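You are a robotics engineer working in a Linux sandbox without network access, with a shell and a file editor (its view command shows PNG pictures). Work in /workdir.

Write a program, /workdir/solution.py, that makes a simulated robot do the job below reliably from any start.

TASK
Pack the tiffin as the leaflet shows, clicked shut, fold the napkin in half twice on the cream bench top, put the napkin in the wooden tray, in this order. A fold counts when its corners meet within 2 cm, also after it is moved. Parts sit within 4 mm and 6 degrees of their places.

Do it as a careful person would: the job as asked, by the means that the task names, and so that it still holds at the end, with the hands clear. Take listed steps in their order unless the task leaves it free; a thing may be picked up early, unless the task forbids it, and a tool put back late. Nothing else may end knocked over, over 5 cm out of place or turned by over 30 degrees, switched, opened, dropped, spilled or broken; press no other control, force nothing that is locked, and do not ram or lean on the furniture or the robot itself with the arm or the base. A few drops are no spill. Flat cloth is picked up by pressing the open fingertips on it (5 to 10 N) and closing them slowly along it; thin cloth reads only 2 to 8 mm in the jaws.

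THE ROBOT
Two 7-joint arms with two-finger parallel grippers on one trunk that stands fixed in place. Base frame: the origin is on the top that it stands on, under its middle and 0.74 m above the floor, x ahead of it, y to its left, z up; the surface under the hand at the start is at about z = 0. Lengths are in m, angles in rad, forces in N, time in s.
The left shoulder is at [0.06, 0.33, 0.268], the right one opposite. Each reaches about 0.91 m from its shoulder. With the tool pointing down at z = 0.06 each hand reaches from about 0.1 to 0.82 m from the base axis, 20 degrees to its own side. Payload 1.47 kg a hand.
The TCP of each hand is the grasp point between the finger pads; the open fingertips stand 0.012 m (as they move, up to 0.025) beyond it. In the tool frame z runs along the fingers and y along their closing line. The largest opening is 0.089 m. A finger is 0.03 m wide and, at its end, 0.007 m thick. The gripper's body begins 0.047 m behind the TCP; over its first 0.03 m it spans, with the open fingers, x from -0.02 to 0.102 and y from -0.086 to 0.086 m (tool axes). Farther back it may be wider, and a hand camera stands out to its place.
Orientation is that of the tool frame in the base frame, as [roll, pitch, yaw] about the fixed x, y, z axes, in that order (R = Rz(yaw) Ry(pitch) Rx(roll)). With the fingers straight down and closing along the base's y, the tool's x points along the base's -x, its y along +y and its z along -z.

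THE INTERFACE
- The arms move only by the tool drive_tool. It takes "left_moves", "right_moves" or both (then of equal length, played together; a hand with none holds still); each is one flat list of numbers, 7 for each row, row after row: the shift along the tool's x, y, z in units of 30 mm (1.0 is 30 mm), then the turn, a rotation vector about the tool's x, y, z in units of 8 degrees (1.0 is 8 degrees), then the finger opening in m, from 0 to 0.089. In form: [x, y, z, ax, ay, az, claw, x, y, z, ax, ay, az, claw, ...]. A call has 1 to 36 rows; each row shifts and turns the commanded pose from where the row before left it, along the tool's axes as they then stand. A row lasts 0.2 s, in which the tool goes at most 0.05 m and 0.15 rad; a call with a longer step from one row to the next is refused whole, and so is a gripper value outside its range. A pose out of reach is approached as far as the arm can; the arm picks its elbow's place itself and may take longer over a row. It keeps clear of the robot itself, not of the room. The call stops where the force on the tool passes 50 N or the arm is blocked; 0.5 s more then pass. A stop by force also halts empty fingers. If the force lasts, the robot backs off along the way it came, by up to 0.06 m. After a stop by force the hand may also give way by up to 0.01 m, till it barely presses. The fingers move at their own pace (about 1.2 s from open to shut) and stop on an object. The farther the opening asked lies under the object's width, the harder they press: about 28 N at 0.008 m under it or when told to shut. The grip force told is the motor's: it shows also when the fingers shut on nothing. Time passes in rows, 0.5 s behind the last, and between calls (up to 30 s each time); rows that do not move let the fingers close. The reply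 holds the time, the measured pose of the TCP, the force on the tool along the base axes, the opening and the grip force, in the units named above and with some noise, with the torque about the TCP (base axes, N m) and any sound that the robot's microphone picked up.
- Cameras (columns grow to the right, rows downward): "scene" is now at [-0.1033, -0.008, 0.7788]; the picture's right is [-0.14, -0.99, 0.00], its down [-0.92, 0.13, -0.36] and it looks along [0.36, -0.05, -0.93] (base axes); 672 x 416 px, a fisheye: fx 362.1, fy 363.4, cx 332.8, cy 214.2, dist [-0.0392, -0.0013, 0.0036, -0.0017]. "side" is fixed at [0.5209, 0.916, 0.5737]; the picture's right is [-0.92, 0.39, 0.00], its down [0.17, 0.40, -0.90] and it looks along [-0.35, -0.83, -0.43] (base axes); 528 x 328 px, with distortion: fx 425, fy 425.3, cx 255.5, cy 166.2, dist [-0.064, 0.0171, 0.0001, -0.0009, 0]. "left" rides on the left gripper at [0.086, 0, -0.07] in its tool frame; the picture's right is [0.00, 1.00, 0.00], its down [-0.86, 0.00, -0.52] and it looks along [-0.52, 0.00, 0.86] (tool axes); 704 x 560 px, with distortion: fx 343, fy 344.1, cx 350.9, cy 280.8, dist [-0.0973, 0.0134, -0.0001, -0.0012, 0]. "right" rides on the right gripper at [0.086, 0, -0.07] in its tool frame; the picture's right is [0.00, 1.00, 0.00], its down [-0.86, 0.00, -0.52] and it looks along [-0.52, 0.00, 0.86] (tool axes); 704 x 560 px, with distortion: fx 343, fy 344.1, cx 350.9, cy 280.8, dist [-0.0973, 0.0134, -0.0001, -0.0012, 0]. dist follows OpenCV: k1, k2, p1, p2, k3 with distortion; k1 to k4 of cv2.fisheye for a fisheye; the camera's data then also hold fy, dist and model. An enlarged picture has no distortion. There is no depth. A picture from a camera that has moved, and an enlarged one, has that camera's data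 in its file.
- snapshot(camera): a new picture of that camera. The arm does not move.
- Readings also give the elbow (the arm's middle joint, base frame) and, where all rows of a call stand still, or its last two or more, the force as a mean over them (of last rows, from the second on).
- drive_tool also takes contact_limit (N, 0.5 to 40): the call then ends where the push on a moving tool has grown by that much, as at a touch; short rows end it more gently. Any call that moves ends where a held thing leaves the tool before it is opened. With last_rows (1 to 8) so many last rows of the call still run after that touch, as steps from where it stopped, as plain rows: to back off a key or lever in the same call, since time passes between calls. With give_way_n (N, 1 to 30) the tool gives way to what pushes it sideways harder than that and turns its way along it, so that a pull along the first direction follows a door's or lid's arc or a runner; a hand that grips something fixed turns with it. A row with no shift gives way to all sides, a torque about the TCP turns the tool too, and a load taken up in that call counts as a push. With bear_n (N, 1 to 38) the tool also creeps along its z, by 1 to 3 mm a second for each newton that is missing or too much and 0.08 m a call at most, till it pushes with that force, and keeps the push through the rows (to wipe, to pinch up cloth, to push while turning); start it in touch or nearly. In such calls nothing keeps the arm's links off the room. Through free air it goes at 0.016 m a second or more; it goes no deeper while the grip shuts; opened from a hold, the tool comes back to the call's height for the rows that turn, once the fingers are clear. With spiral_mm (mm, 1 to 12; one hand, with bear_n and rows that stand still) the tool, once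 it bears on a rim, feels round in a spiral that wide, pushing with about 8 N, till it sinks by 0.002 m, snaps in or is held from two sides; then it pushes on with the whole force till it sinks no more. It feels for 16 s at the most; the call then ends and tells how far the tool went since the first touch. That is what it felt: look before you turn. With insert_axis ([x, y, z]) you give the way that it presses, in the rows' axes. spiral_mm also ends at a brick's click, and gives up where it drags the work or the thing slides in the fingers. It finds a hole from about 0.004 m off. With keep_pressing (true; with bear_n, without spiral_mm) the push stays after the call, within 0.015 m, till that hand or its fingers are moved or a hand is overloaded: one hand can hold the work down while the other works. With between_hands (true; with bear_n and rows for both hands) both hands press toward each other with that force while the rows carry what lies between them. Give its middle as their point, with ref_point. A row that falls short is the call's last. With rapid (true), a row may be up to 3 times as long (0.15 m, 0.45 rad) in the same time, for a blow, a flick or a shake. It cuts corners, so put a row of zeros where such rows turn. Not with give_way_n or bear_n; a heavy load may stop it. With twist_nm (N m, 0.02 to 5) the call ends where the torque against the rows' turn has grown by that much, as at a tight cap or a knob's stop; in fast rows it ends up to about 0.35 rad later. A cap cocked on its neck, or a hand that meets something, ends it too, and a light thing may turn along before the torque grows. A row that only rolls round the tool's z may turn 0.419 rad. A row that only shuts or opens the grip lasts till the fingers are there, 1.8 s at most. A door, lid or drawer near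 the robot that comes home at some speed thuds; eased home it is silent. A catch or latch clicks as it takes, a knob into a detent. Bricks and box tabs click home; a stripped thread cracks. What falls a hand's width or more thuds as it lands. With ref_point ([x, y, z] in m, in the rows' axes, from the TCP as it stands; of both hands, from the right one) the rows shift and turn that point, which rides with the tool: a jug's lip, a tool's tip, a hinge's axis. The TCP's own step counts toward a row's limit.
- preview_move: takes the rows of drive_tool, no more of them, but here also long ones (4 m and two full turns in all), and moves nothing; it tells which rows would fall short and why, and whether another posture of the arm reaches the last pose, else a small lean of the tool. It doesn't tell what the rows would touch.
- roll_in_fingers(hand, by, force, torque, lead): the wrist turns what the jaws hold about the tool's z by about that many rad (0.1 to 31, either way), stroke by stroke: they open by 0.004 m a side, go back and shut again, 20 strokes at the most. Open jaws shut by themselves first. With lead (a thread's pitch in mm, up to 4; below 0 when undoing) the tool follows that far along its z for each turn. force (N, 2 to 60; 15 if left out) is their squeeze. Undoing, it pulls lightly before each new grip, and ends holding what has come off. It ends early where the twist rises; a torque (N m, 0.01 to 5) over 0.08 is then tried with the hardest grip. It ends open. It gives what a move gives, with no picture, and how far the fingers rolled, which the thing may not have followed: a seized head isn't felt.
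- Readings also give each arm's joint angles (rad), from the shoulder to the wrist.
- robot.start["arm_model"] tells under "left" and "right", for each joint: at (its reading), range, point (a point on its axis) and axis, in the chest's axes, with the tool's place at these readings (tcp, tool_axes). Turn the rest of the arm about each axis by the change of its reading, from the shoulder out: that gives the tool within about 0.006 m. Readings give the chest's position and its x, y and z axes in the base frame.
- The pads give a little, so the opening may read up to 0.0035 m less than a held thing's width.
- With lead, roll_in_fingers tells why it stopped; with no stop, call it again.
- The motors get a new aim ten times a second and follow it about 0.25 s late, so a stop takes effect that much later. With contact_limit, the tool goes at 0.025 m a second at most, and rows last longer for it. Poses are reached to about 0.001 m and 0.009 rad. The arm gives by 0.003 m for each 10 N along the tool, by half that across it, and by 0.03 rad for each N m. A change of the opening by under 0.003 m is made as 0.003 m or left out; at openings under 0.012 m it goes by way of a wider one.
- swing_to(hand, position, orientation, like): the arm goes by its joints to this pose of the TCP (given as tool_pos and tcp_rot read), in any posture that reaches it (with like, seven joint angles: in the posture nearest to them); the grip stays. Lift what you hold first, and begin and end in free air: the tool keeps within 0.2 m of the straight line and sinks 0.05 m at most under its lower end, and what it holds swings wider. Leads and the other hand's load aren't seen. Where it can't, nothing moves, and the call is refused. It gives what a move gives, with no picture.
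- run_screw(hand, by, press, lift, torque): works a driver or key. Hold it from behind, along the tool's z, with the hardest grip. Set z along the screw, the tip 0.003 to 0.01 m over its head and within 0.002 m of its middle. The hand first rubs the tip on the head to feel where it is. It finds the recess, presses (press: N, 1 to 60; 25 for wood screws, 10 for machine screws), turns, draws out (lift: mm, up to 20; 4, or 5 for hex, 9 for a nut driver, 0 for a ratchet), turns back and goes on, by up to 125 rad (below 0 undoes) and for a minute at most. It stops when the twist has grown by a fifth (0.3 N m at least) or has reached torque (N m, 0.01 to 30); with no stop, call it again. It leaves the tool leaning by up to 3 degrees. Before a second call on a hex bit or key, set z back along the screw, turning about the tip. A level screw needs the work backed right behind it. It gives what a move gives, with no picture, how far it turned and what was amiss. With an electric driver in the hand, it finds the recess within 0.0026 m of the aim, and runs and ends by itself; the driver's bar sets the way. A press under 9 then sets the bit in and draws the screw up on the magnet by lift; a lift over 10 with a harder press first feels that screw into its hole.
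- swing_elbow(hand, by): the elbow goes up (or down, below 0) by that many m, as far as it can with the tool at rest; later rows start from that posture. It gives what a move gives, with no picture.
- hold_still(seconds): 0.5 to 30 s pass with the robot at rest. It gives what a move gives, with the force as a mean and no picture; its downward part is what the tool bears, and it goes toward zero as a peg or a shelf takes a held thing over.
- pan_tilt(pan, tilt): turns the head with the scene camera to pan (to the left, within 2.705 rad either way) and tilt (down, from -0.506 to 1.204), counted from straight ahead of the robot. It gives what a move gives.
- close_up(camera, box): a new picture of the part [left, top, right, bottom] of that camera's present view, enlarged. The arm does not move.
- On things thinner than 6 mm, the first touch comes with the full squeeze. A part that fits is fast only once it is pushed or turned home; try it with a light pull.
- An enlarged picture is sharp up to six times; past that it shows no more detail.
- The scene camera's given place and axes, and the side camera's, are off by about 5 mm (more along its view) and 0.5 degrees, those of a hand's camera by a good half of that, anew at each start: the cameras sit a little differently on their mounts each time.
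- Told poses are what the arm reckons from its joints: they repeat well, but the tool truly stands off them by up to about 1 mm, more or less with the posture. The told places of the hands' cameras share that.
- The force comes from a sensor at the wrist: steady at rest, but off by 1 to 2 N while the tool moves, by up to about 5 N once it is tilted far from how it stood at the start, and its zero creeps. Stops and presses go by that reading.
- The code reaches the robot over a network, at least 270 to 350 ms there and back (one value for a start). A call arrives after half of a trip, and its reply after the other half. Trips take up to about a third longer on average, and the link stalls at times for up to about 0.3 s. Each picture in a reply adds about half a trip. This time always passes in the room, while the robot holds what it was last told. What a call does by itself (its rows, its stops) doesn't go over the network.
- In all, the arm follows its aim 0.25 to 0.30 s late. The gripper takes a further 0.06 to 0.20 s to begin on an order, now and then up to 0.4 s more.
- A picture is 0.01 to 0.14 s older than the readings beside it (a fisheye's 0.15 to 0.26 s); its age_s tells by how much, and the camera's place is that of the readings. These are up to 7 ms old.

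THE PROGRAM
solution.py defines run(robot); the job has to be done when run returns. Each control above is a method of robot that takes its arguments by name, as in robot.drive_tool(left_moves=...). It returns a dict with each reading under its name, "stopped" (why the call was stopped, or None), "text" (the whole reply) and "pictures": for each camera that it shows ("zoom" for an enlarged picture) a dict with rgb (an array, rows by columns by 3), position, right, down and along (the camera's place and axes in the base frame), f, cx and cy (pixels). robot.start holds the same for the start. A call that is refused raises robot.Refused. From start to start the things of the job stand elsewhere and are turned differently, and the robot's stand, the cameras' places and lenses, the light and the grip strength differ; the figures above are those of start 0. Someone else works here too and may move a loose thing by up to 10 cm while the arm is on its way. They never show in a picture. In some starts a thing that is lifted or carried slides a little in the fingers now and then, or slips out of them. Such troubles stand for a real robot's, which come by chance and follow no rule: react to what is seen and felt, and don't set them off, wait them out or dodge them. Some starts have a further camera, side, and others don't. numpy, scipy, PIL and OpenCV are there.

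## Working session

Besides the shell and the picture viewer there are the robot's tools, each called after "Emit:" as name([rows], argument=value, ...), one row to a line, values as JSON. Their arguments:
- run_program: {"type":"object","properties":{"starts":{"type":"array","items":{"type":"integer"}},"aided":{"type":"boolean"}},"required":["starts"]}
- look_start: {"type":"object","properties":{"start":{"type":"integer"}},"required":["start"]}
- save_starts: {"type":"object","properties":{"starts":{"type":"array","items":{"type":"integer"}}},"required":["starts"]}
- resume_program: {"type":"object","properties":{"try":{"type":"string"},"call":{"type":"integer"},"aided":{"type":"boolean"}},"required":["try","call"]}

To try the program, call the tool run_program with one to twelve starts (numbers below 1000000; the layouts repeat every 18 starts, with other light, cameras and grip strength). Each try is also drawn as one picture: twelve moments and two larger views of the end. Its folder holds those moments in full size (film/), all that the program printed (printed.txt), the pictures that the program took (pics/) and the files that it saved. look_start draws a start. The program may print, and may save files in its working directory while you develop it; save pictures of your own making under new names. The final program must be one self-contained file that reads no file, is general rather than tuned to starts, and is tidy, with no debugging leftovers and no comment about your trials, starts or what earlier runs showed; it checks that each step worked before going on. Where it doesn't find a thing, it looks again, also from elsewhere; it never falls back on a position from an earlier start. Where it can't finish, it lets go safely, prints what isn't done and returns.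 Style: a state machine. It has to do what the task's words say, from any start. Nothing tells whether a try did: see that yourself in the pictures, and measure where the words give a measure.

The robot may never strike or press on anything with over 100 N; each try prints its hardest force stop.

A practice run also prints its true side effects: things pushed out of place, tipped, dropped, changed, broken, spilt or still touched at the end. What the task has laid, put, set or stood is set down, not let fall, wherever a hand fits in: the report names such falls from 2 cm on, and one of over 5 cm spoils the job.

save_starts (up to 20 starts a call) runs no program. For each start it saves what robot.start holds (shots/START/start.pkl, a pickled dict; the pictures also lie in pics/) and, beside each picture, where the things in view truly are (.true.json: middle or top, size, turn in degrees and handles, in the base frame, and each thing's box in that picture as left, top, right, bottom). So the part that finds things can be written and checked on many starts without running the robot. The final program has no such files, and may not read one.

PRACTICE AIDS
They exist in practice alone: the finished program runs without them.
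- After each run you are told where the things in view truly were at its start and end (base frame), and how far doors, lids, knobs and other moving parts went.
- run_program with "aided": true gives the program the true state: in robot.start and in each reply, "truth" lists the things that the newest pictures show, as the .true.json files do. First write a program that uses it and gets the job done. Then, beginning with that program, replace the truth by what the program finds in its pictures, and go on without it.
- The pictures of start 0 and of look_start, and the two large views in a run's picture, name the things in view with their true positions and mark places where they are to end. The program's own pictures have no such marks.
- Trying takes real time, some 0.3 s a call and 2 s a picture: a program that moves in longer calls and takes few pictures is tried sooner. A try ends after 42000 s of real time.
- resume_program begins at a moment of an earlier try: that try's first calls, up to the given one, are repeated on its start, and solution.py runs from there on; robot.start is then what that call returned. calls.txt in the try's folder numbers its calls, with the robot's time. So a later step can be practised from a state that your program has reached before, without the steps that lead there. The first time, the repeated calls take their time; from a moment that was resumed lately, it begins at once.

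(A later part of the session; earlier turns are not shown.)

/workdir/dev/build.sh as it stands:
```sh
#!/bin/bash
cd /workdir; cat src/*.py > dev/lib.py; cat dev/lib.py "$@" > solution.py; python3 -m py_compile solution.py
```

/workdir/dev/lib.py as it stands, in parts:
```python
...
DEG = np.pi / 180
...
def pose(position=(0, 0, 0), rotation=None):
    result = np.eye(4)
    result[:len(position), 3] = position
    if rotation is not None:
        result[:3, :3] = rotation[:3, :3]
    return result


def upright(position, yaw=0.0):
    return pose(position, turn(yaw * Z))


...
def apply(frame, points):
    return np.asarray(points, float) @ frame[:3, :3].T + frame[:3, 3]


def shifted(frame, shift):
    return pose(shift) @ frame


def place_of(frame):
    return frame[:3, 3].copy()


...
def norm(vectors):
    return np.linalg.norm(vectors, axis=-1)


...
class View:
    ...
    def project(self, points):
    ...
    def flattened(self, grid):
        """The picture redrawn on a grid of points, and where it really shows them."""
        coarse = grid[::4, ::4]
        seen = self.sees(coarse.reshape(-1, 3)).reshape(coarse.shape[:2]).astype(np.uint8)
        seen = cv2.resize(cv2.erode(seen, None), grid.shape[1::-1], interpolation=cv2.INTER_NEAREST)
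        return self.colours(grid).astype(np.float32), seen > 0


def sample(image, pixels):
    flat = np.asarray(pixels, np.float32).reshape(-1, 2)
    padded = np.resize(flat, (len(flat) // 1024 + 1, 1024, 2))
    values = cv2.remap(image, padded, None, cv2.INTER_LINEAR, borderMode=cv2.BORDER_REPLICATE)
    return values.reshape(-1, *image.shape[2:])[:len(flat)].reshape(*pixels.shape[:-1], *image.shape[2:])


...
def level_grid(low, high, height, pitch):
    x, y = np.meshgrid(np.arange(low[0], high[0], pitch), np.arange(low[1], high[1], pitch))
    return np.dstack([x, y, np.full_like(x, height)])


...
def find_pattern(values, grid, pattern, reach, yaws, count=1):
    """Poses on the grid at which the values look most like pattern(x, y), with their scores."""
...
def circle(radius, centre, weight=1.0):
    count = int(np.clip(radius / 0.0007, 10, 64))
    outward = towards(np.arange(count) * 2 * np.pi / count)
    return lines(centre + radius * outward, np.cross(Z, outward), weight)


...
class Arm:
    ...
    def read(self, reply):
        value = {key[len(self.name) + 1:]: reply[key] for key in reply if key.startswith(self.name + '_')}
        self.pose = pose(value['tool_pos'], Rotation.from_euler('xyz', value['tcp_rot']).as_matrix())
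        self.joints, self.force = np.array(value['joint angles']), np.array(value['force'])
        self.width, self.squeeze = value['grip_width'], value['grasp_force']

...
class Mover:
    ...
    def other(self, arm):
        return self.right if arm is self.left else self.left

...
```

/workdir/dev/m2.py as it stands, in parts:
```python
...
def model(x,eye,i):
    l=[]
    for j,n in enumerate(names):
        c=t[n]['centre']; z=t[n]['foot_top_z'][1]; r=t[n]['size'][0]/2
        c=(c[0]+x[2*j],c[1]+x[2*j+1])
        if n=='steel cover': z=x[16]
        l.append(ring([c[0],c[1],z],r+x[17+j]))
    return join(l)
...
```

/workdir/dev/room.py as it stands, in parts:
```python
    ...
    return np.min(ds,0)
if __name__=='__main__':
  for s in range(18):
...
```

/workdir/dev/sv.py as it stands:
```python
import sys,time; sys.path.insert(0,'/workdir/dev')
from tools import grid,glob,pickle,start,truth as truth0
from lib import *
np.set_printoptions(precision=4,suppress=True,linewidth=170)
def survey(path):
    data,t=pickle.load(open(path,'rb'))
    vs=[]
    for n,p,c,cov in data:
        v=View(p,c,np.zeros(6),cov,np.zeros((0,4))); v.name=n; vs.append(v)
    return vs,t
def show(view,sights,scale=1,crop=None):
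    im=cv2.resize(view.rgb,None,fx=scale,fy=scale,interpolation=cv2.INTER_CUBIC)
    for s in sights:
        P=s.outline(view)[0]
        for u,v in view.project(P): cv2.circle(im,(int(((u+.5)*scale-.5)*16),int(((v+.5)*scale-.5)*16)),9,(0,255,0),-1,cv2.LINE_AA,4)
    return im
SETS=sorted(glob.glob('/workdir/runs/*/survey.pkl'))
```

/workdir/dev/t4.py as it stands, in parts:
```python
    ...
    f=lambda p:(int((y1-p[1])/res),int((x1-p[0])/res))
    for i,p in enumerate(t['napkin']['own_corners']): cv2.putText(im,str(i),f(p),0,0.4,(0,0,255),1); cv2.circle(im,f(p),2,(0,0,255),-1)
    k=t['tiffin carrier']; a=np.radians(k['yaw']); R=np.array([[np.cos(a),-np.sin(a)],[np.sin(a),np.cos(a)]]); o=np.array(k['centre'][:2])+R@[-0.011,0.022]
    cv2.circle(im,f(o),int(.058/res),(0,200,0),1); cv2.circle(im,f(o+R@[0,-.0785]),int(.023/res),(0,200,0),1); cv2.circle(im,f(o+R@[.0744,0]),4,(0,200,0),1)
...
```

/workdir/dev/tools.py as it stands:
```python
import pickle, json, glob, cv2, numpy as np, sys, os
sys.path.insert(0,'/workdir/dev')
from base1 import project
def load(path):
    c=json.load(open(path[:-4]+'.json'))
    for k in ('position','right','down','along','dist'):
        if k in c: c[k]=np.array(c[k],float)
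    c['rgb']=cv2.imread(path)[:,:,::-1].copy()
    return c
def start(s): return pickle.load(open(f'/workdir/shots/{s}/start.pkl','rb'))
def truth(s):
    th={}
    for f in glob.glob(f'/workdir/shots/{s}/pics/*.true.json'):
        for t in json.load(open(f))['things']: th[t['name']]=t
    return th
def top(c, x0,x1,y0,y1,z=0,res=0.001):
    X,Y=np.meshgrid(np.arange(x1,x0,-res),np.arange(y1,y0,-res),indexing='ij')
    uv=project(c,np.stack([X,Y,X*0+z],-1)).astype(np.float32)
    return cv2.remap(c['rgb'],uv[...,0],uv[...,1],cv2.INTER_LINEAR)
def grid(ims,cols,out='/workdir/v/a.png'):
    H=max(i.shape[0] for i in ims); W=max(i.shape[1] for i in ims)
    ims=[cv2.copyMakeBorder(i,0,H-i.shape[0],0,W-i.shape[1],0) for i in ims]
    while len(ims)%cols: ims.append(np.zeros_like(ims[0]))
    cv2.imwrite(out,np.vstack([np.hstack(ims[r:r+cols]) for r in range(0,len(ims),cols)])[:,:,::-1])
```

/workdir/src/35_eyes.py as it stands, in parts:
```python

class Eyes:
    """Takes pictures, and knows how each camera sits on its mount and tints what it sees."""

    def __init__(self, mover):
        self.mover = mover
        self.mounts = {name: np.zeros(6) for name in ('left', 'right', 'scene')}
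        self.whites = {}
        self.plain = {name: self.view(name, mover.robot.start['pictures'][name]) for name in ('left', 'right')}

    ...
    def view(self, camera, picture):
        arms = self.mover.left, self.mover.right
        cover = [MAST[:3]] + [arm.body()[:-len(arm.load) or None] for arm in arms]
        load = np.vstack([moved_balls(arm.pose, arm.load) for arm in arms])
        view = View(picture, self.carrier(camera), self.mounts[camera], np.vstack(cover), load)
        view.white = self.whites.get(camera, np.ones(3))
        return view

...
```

View /workdir/v/a.png

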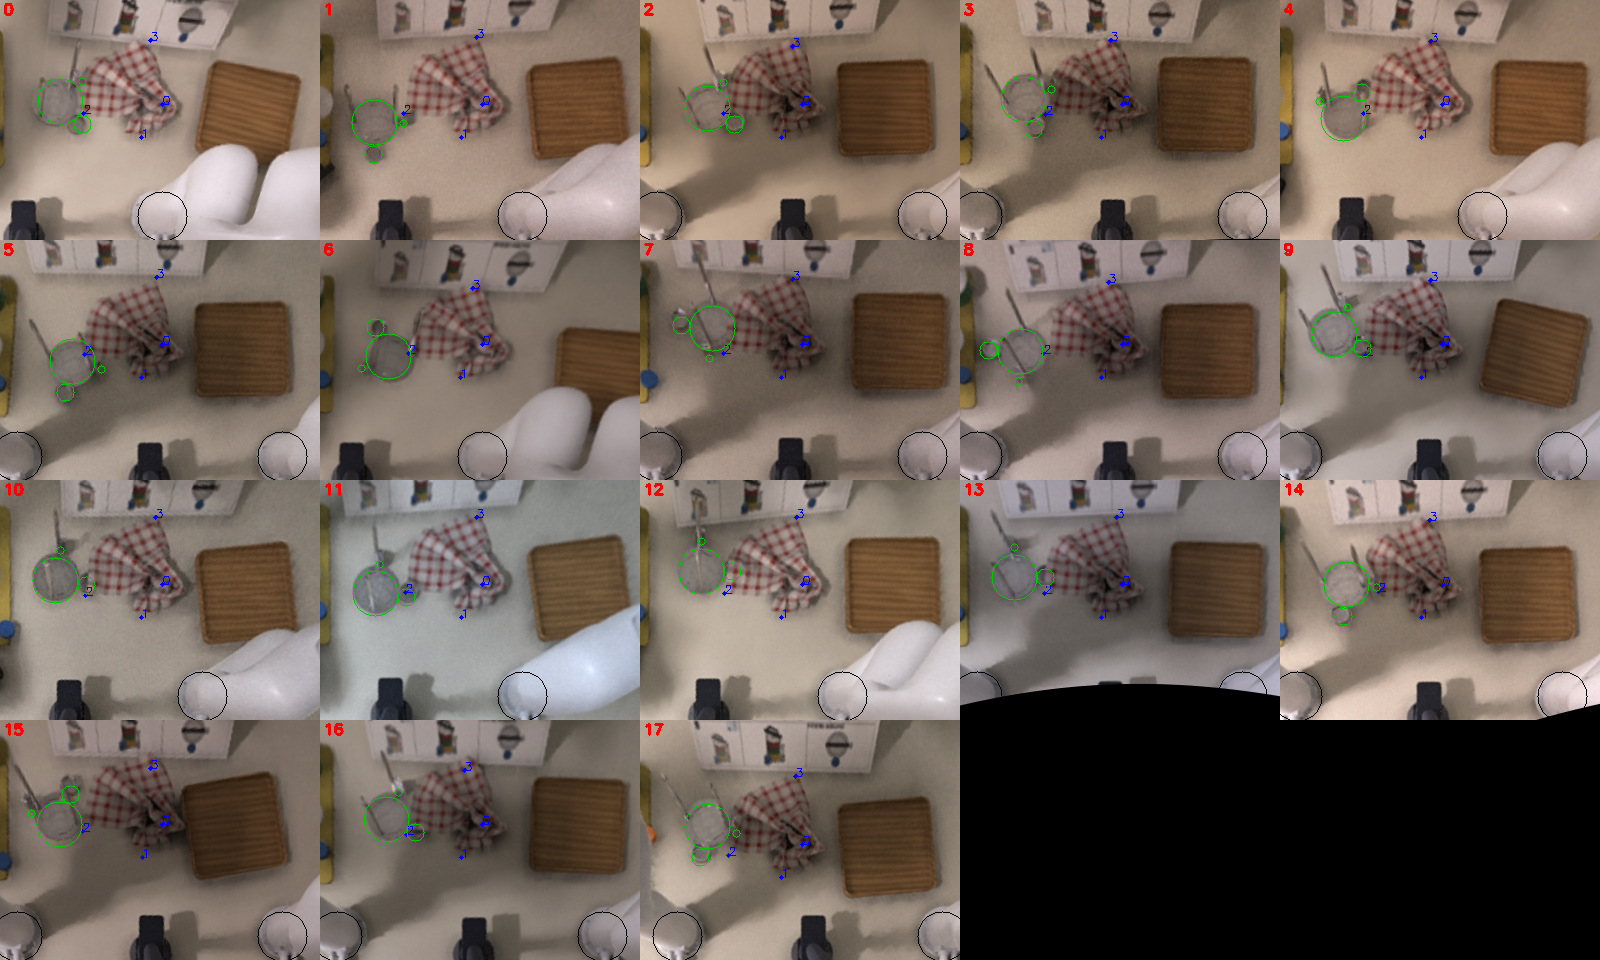

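```bash
cd /workdir/dev && cat > t3.py <<'E'
from sv import *
ims=[]
for f in SETS:
    vs,t=survey(f); im=cv2.resize(vs[7].rgb,(400,400),interpolation=cv2.INTER_AREA); k=400/vs[7].rgb.shape[0]
    p=np.array(t['napkin']['own_corners'][2]); u=vs[7].project(p)*k; cv2.circle(im,(int(u[0]),int(u[1])),3,(0,0,255),-1)
    cv2.putText(im,f[18:26]+str(p[2])+str(t['tiffin carrier']['foot_top_z']),(3,14),0,0.5,(0,255,0),1); ims.append(im)
grid(ims,3)
E
python3 t3.py
```

```text
(no output)
```

View /workdir/v/a.png

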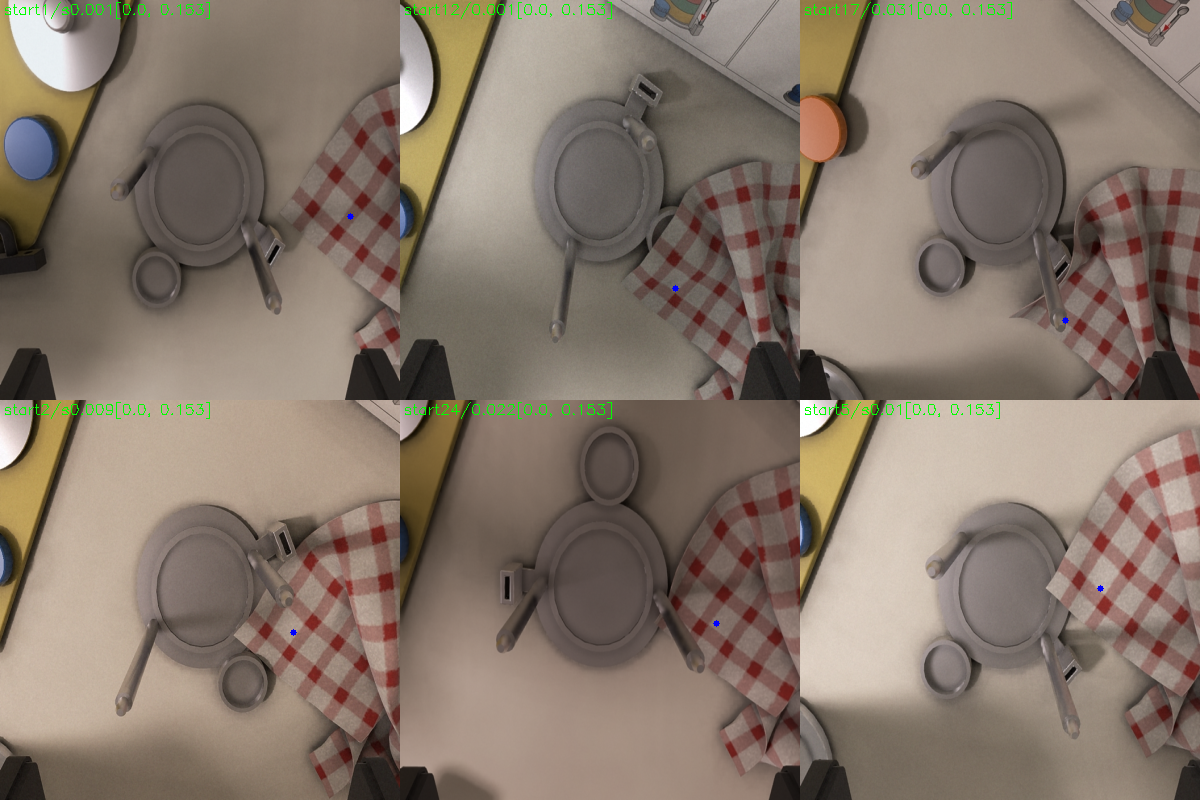

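```bash
cd /workdir && for r in 008 011; do awk '/^def run/,0' runs/${r}_start1/solution.py | cut -c1-190; echo ------; done; grep -n "def pinch" -A16 runs/011_start1/solution.py | cut -c1-190 | head -40
```

```text
def run(robot):
    b = Bot(robot)
    t0 = time.time()
    C = b.nap('right'); C[:,2] = 0
    b.pinch('right', C[3]+0.02*u(124*D)+0.019*u(214*D), down(-56*D), w=0.03)
    b.move('right', b.cmd['right'][0]+[0,0,0.015]); b.snap('right')
    P = C[2]+0.02*u(-24.5*D)+0.019*u(-114.5*D)
    b.swing('left', [P[0]-0.02,P[1],0.28], down(-24.5*D))
    b.pinch('left', P, down(-24.5*D), w=0.03)
    b.move('left', b.cmd['left'][0]+[0,0,0.015]); b.snap('left')
    pl, pr = b.cmd['left'][0], b.cmd['right'][0]
    th = -20*D; e = u(th); n = u(th-90*D); M = np.array([0.32,-0.138,0]); R = down(th)
    def at(s, z, d=0.238): return {'left': (M+s*n-d/2*e+[0,0,z], R, None), 'right': (M+s*n+d/2*e+[0,0,z], R, None)}
    def both(pts, **kw): b.path({h:[at(*p)[h] for p in pts] for h in HANDS}, **kw)
    b.path({'left':[(pl+[0,0,0.2],None,None),at(0.02,0.34)['left']], 'right':[(pr+[0,0,0.2],None,None),at(0.02,0.34)['right']]}, step=0.03)
    robot.hold_still(seconds=1.5)
    b.nap()
    both([(-0.02,0.30),(0.0,0.275),(0.09,0.2),(0.17,0.135)], step=0.015)
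    C = b.nap(); b.snap('left'); b.snap('right')
    print('bottom', [((c-M)@e, (c-M)@n) for c in C])
    s0 = ((C[0]+C[1])/2-M)@n + 0.019
    both([(s0+0.1,0.14),(s0+0.05,0.115),(s0+0.01,0.065),(s0,0.04),(s0,0.029)], step=0.015)
    b.nap(); b.snap('left'); b.snap('right')
    b.still({'left':[0.012,0.02,0.03],'right':[0.012,0.02,0.03]})
    b.nap()
    both([(s0,0.2)], step=0.03)
    b.move('left', [0.3,0.3,0.3]); b.move('right', [0.3,-0.2,0.25], down(-90*D))
    b.nap('right')
    print('real', time.time()-t0)
------
def run(robot):
    b = Bot(robot); Z = np.array([0,0,1.0])
    t0 = time.time(); b.verbose = False
    C = b.nap('right'); C[:,2] = 0
    e = C[0]-C[1]; e /= np.linalg.norm(e); th = np.arctan2(e[1], e[0]); n = u(th-90*D); R = down(th-90*D)
    F = (C[0]+C[3])/2; N = (C[1]+C[2])/2
    w = 0.044
    P = N+0.06*n+(w/2-0.006)*e
    b.move('right', P+[0,0,0.15], R)
    b.pinch('right', P, R, w=w, f=8); print('w', b.last['right_grip_width'])
    T = F+0.06*n-0.008*e
    L = np.linalg.norm(T-P)/2; M = (T+P)/2; d = (T-P)/(2*L)
    arc = [(M - d*L*np.cos(a) + Z*(0.031+0.85*L*np.sin(a)), None, None) for a in np.linspace(0, np.pi, 9)[1:]]
    b.path({'right': arc[:4]}, step=0.015)
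    b.nap('right'); print('w', b.last['right_grip_width'])
    b.path({'right': arc[4:]}, step=0.015)
    b.nap('right')
    b.still({'right':[0.03]})
    b.move('right', T+[-0.03,0,0.2])
    C = b.nap('right'); C[:,2] = 0
    # four layers, along the open long edge
    K = C.mean(0); w = 0.05; P = K-0.04*e+(w/2-0.008)*n; R = down(th)
    b.move('right', P+[0,0,0.15], R)
    b.pinch('right', P, R, w=w, f=8); print('w', b.last['right_grip_width'])
    b.snap('right')
    b.path({'right':[(P+0.03*n+Z*0.1,None,None),(P+0.08*n+Z*0.22,None,None)]}, step=0.015)
    c = b.snap('side'); b.zoom('side', c, P+0.08*n+Z*0.1, 50); b.nap('right'); print('w', b.last['right_grip_width'])
    T = np.array([0.317,-0.454,0]); n = u(-84*D); e = u(6*D)
    b.path({'right':[(T+0.07*n+0.035*e+Z*0.22,down(6*D),None)]}, step=0.03)
    b.path({'right':[(T+0.075*n+0.035*e+Z*0.19,None,None),(T+0.035*e+Z*0.12,None,None),(T-0.065*n+0.035*e+Z*0.04,None,None)]}, step=0.015)
    b.nap('right')
    b.still({'right':[0.025]})
    b.move('right', T+[0,0,0.2])
    b.nap('right')
    print('real', time.time()-t0)
------
103:    def pinch(s, h, P, R, w=0.035, f=7):
104-        P = np.array([P[0], P[1], 0.0])
105-        s.path({h: [(P+[0,0,0.08], R, w), (P+[0,0,0.04], R, w)]})
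106-        s.move(h, P+[0,0,0.015], contact_limit=3, step=0.005)
107-        s.still({h: list(np.linspace(w, 0.012, 5))+[0.0]}, bear_n=f)
108-    def nap(s, cam='scene'):
109-        s.snap(cam); n = s.truth['napkin']; print('NAP', n['own_corners'], n['top_z'], n['lies_open'])
110-        return np.array(n['own_corners'])
111-    def snap(s, cam):
112-        r = s.r.snapshot(camera=cam)
113-        s.truth = {t['name']: t for t in r.get('truth', [])}
114-        return r['pictures'][cam]
115-    def zoom(s, cam, c, P, half):
116-        u, v = project(c, np.array([P], float))[0]
117-        H, W = c['rgb'].shape[:2]; u = np.clip(u, half, W-half); v = np.clip(v, half, H-half)
118-        r = s.r.close_up(camera=cam, box=[int(u-half), int(v-half), int(u+half), int(v+half)])
119-        return r['pictures']['zoom']
```

```bash
cd /workdir && ls runs/008_start1/pics | grep png | tr '\n' ' '; tail -8 runs/008_start1/printed.txt | cut -c1-200; cd dev; cat > t3.py <<'E'
from sv import *
import tools
f=sorted(glob.glob('/workdir/runs/008_start1/pics/*right.png'))[-1]; c=tools.load(f)
im=tools.top(c,0.1,0.5,-0.36,-0.04,0.002,0.0005).astype(np.float32)
red=(np.log(im[...,0]+20)-0.5*np.log(im[...,1]+20)-0.5*np.log(im[...,2]+20))
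grid([im.astype(np.uint8),np.dstack([np.clip(red*300,0,255).astype(np.uint8)]*3)],2)
E
python3 t3.py
```

```text
015_right.png 022_right.png 030_left.png 034_scene.png 037_scene.png 038_left.png 039_right.png 042_scene.png 043_left.png 044_right.png 046_scene.png 051_right.png 81 r [ 0.4334 -0.1742  0.0297]  F [-0.1, 0.1, 0.3] w 0.0297 0.1 q [ 0.5   0.18 -0.1   2.49  0.04  0.47  0.72]  stops so far: 1
NAP [[0.473, -0.157, 0.001], [0.187, -0.069, 0.001], [0.189, -0.085, 0.002], [0.456, -0.156, 0.002]] 0.024 0.47
84 l [ 0.2099 -0.0934  0.2021] err [ 0.3 -0.   2.1] 0.004 F [0.3, -0.2, -0.3] w 0.0297 0.0 q [ 1.09 -0.04  0.14  2.16  0.    1.02  0.87]  stops so far: 1
84 r [ 0.4328 -0.1747  0.2013] err [-0.4  0.1  1.3] 0.004 F [-0.1, 0.0, -0.2] w 0.0297 0.0 q [ 0.49 -0.19 -0.09  2.33 -0.02  1.    0.76]  stops so far: 1
87 l [0.3005 0.3    0.3013] err [0.5 0.  1.3] 0.006 F [0.0, -0.6, -0.2] w 0.0297 0.0 q [ 0.78 -0.94 -0.42  2.48 -0.33  1.56  0.18]  stops so far: 1
89 r [ 0.3003 -0.2002  0.2511] err [ 0.3 -0.2  1.1] 0.004 F [0.0, -0.1, 0.1] w 0.0297 0.1 q [ 0.33 -0.73  0.13  2.58  0.09  1.28  1.98]  stops so far: 1
NAP [[0.473, -0.157, 0.001], [0.186, -0.069, 0.001], [0.189, -0.084, 0.003], [0.456, -0.156, 0.002]] 0.023 0.47
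real 280.037043094635
```

View /workdir/v/a.png

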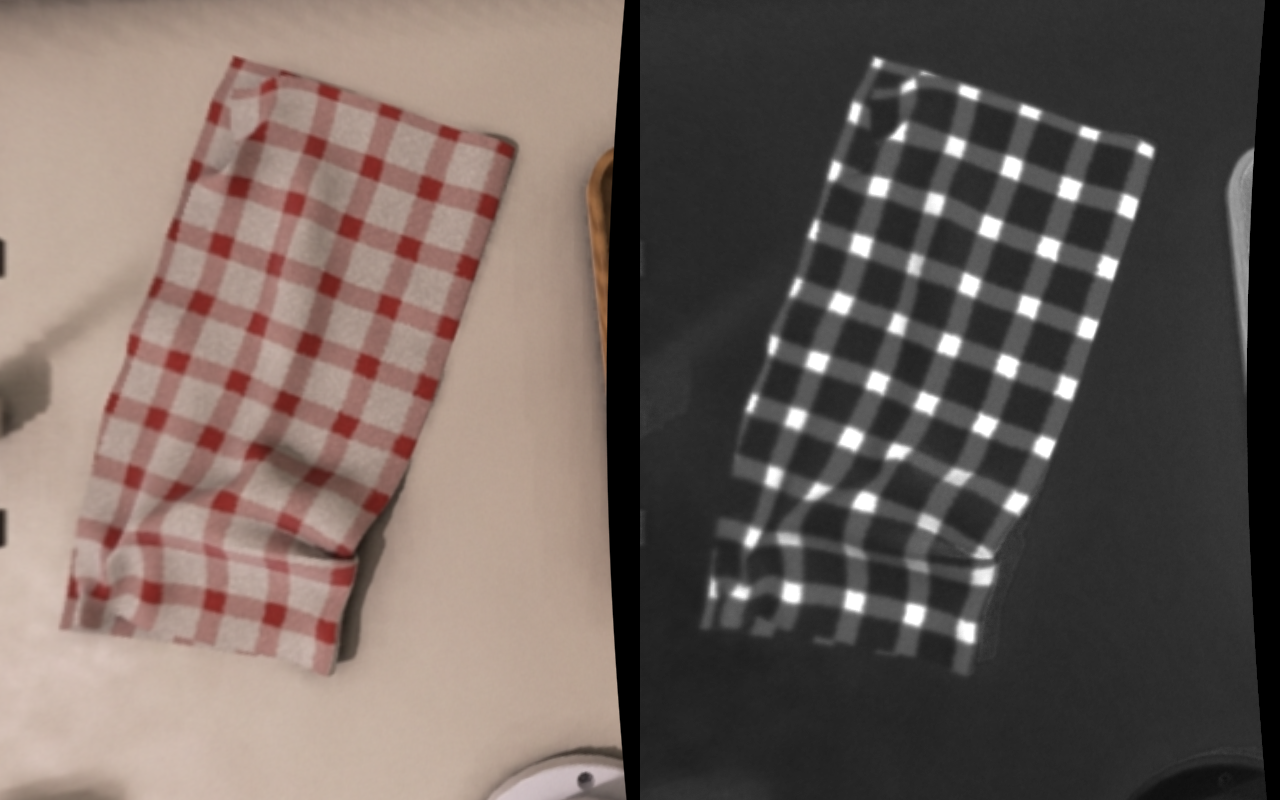

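```bash
cd /workdir && cat > src/45_gingham.py <<'E'

# ------------------------------------------------------- seeing the napkin

SIDE = 0.30
PERIOD, STRIPE = 0.0307, 0.0105
FIRST_STRIPE = {'red': -0.001, 'white': 0.0247}
HEMS = list(product(FIRST_STRIPE, repeat=2))


def redness(colours, white):
    """0 on the bench, on wood and on the napkin's white, 1 on its stripes, whatever the shade."""
    red, green, blue = np.moveaxis(np.log(colours / white + 0.08), -1, 0)
    return np.clip((red - green - np.maximum(green - blue, 0) - 0.06) / 0.1, 0, 1)


def on_stripe(distance, hem):
    return abs((distance - FIRST_STRIPE[hem] + PERIOD / 2) % PERIOD - PERIOD / 2) < STRIPE / 2


def corner_pattern(x, y, hems, size=0.062, margin=0.034, outside=0.25):
    """The napkin's corner, lying in the quarter of positive x and y: stripes 1, white and bench below 0."""
    near = (x < size) & (y < size) & (x > -margin) & (y > -margin)
    cloth = np.where(on_stripe(x, hems[0]) | on_stripe(y, hems[1]), 1.0, -1.0)
    return near * np.where((x > 0) & (y > 0), cloth, -outside)


@dataclass
class Corner:
    """A corner of the napkin: its hems run along the pose's x and y; hems tells the colour of each."""
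    pose: np.ndarray
    hems: tuple
    score: float


class Gingham:
    """The napkin's stripes as seen from above."""

    def __init__(self, view, centre, reach, height=0.003):
        self.grid = level_grid(centre - reach, centre + reach, height, 0.0015)
        image, self.seen = view.flattened(self.grid)
        self.values = (redness(image, view.white) * self.seen).astype(np.float32)

    def at(self, points, image=None):
        image = self.values if image is None else image
        return sample(image, (points[..., :2] - self.grid[0, 0, :2]) / 0.0015)

    def cloth(self):
        """Points that the napkin covers."""
        stripes = cv2.morphologyEx((self.values > 0.5).astype(np.uint8), cv2.MORPH_OPEN, np.ones((2, 2)))
        filled = cv2.morphologyEx(stripes, cv2.MORPH_CLOSE, cv2.getStructuringElement(cv2.MORPH_ELLIPSE, (21, 21)))
        _, labels, stats, _ = cv2.connectedComponentsWithStats(filled)
        largest = labels == 1 + stats[1:, cv2.CC_STAT_AREA].argmax() if len(stats) > 1 else filled > 0
        return self.grid[largest]

    def settle(self, frame, hems, reach=0.003, swing=4 * DEG, **pattern):
        """The corner that fits best near this pose. Its score is 1 for a flat corner on a bare top."""
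        own = level_grid((-0.034, -0.034), (0.062, 0.062), 0, 0.0013).reshape(-1, 3)
        weights = corner_pattern(own[:, 0], own[:, 1], hems, **pattern)
        own, weights = own[weights != 0], weights[weights != 0]
        shifts = level_grid((-reach, -reach), (reach * 1.01, reach * 1.01), 0, reach / 3).reshape(-1, 1, 3)
        best = None
        for yaw in np.linspace(-swing, swing, 7):
            turned = frame @ upright((), yaw)
            values = self.at(apply(turned, own) + shifts)
            beyond = (own[:, :2] < -0.003).any(1)
            scores = (values[:, weights == 1].mean(1) - values[:, weights == -1].mean(1)
                      - 2 * values[:, beyond].sum(1) / max(beyond.sum(), 1))
            if best is None or scores.max() > best.score:
                best = Corner(shifted(turned, shifts[scores.argmax(), 0]), hems, scores.max())
        return best

    def corners(self):
        """The corners that lie flat and free, the clearest first."""
        found = []
        for hems in HEMS:
            for _, frame in find_pattern(self.values, self.grid, lambda x, y: corner_pattern(x, y, hems), 0.088,
                                         np.arange(0, 360, 6) * DEG, count=5):
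                found.append(self.settle(frame, hems))
        kept = []
        for corner in sorted(found, key=lambda corner: -corner.score):
            if all(norm(corner.pose[:3, 3] - other.pose[:3, 3]) > 0.05 for other in kept):
                kept.append(corner)
        return kept
E
python3 - <<'E'
import re
p='/workdir/src/35_eyes.py'; s=open(p).read()
s=s.replace("""        view.white = self.whites.get(camera, np.ones(3))
""","""        view.white = self.whites.setdefault(camera, bench_colour(view))
""")
s=s.replace("""class Eyes:""","""def bench_colour(view):
    \"\"\"The colour of the brighter, nearly colourless half of the picture.\"\"\"
    colours = view.rgb[::4, ::4].reshape(-1, 3).astype(float)
    colours = colours[colours.min(1) > 0.6 * colours.max(1)]
    return np.median(colours[colours.sum(1) >= np.median(colours.sum(1))], axis=0)


class Eyes:""")
open(p,'w').write(s)
E
dev/build.sh; cd dev; cat > t5.py <<'E'
from sv import *
ims=[]
def draw(g,cs,k=2):
    im=np.dstack([(g.values*255).astype(np.uint8)]*3); im=cv2.resize(im,None,fx=k,fy=k)
    f=lambda p:tuple(int(v) for v in (p[:2]-g.grid[0,0,:2])/0.0015*k)
    for c in cs:
        o=place_of(c.pose); cv2.line(im,f(o),f(apply(c.pose,0.04*X)),(255,0,0),1); cv2.line(im,f(o),f(apply(c.pose,0.04*Y)),(0,255,0),1)
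        cv2.putText(im,c.hems[0][0]+c.hems[1][0]+'%.2f'%c.score,f(o),0,0.45,(255,255,0),1)
    return im
if __name__=='__main__':
  for f in SETS:
    vs,t=survey(f); v=vs[0]; 
    C=np.array(t['napkin']['own_corners']); c=np.array(t['napkin']['centre'])
    if c[1]>-0.1: v=vs[3]
    v.white=bench_colour(v)
    t0=time.time(); g=Gingham(v,c,0.19); cs=g.corners()[:4]
    print(v.white,round(time.time()-t0,1),[(k.hems[0][0]+k.hems[1][0],round(float(k.score),2),int(norm(C-place_of(k.pose)).argmin()),int(norm((C-place_of(k.pose))[:,:2]).min()*1000)) for k in cs])
    ims.append(draw(g,cs))
  grid(ims,3)
E
python3 t5.py
```

```text
[184. 163. 152.] 1.5 [('rw', 0.77, 3, 6), ('ww', 0.74, 2, 5), ('rr', 0.49, 3, 79), ('rw', 0.47, 2, 79)]
[140. 127. 116.] 1.4 [('rw', 0.72, 3, 8), ('ww', 0.68, 2, 8), ('rr', 0.47, 3, 75), ('rw', 0.46, 2, 78)]
[165. 151. 143.] 1.4 [('rw', 0.75, 3, 8), ('rw', 0.66, 2, 14), ('wr', 0.49, 3, 87), ('rr', 0.48, 3, 75)]
[165. 148. 136.] 1.4 [('ww', 0.78, 3, 27), ('ww', 0.76, 2, 5), ('wr', 0.51, 3, 64), ('rw', 0.49, 2, 80)]
[140. 123. 113.] 1.4 [('ww', 0.68, 2, 14), ('wr', 0.57, 3, 24), ('rw', 0.48, 2, 79), ('wr', 0.46, 2, 73)]
[212. 197. 187.] 1.4 [('rw', 0.77, 3, 2), ('ww', 0.76, 2, 8), ('rr', 0.49, 3, 82), ('rw', 0.48, 2, 77)]
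```

View /workdir/v/a.png

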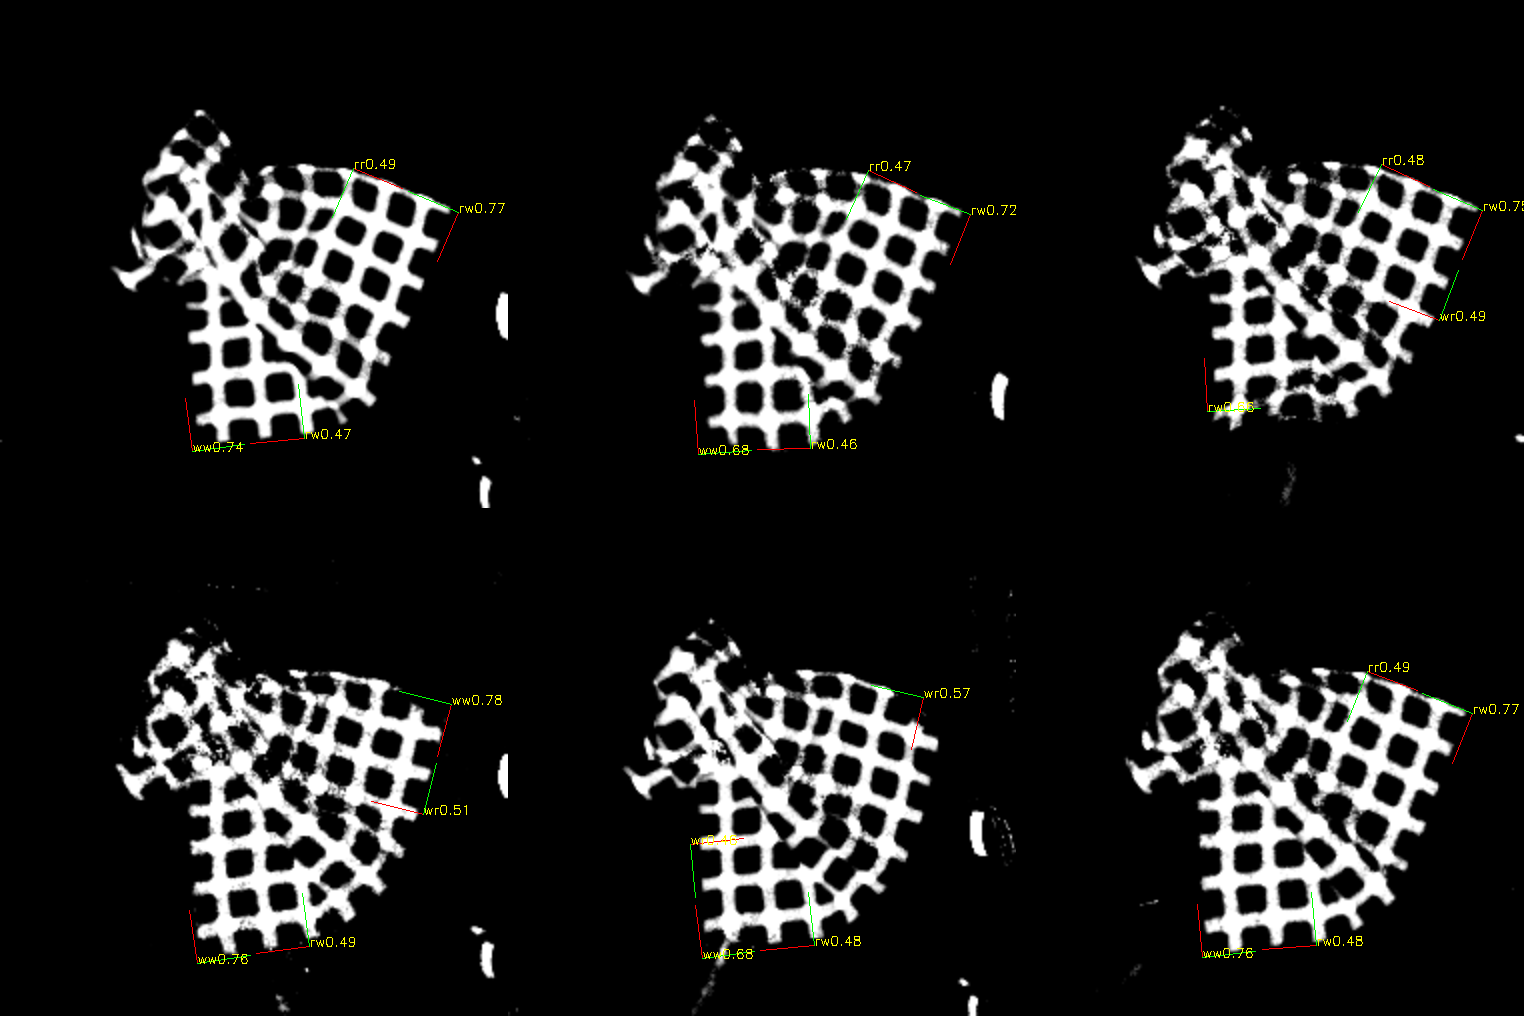

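```bash
cd /workdir/dev; grep NAP ../runs/008_start1/printed.txt | head -3 | cut -c1-150; cat > t3.py <<'E'
from sv import *
import tools
ims=[]
def tile(colours,C,yaw):
    g=apply(upright(C,yaw),level_grid((-0.02,-0.02),(0.08,0.08),0,0.00025)); im=np.clip(colours(g)*1.15,0,255).astype(np.uint8).copy()
    for k in range(0,9): cv2.line(im,(80+40*k,0),(80+40*k,10),(0,0,255)); cv2.line(im,(0,80+40*k),(10,80+40*k),(0,0,255))
    cv2.drawMarker(im,(80,80),(0,0,255)); ims.append(im)
vs,t=survey(SETS[0]); C=np.array(t['napkin']['own_corners']); tile(vs[7].colours,C[2],-97*DEG); tile(vs[0].colours,C[3],113*DEG)
for f,C,yaw in (('038_left',[0.187,-0.069,0.001],-107),('039_right',[0.473,-0.157,0.001],163)):
    c=tools.load(f'/workdir/runs/008_start1/pics/{f}.png'); tile(lambda g:sample(c['rgb'],tools.project(c,g)),np.array(C),yaw*DEG)
grid(ims,4)
E
python3 t3.py
```

```text
NAP [[0.243, -0.277, 0.001], [0.162, -0.196, 0.008], [0.235, -0.075, 0.001], [0.399, -0.239, 0.003]] 0.051 0.38
NAP [[0.457, -0.171, 0.049], [0.2, -0.131, 0.05], [0.185, -0.107, 0.306], [0.441, -0.191, 0.306]] 0.329 0.14
NAP [[0.472, -0.156, 0.002], [0.188, -0.078, 0.001], [0.137, -0.238, 0.11], [0.392, -0.321, 0.111]] 0.132 0.6
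```

View /workdir/v/a.png

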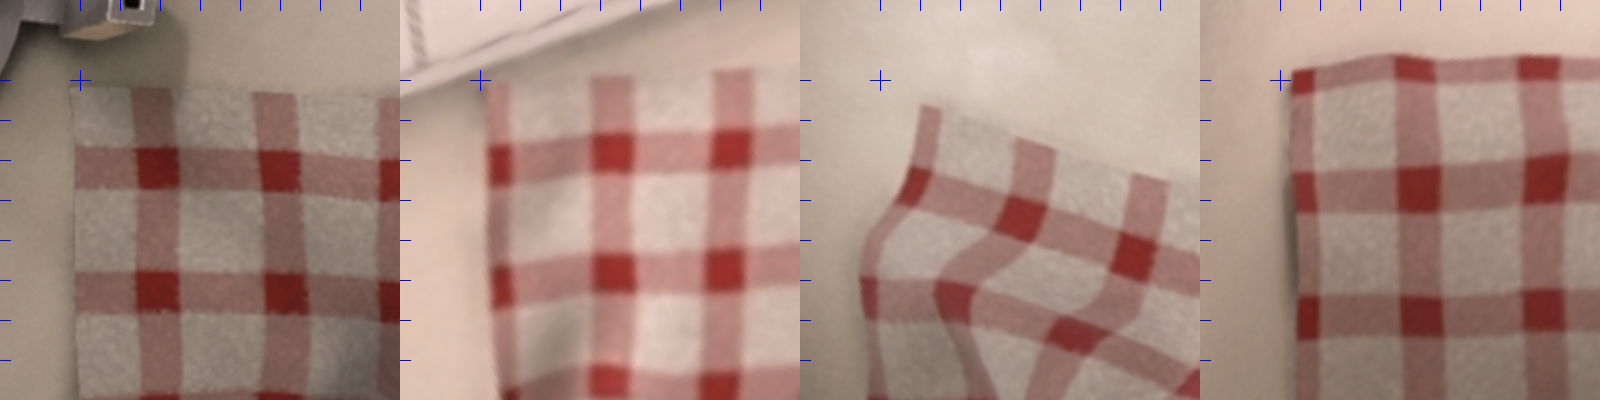

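```bash
cd /workdir; sed -i 's/PERIOD, STRIPE = 0.0307, 0.0105/PERIOD, STRIPE = 0.0311, 0.0105/; s/^FIRST_STRIPE = .*/FIRST_STRIPE = {'"'red'"': 0.0, '"'white'"': 0.0202}/' src/45_gingham.py; dev/build.sh; cd dev; python3 t5.py
```

```text
[184. 163. 152.] 1.5 [('ww', 0.82, 2, 3), ('rw', 0.79, 3, 1), ('rr', 0.5, 3, 81), ('wr', 0.47, 3, 93)]
[140. 127. 116.] 1.4 [('rw', 0.74, 3, 3), ('ww', 0.72, 2, 2), ('rr', 0.47, 3, 78), ('rw', 0.46, 2, 79)]
[165. 151. 143.] 1.4 [('rw', 0.77, 3, 5), ('rw', 0.66, 2, 12), ('wr', 0.53, 3, 89), ('rr', 0.48, 3, 77)]
[165. 148. 136.] 1.3 [('ww', 0.82, 2, 1), ('ww', 0.78, 3, 21), ('wr', 0.55, 3, 64), ('rw', 0.5, 2, 81)]
[140. 123. 113.] 1.3 [('ww', 0.75, 2, 7), ('rw', 0.56, 3, 15), ('rw', 0.5, 2, 81), ('wr', 0.48, 2, 74)]
[212. 197. 187.] 1.3 [('ww', 0.84, 2, 3), ('rw', 0.77, 3, 2), ('wr', 0.51, 3, 92), ('rw', 0.51, 2, 79)]
```

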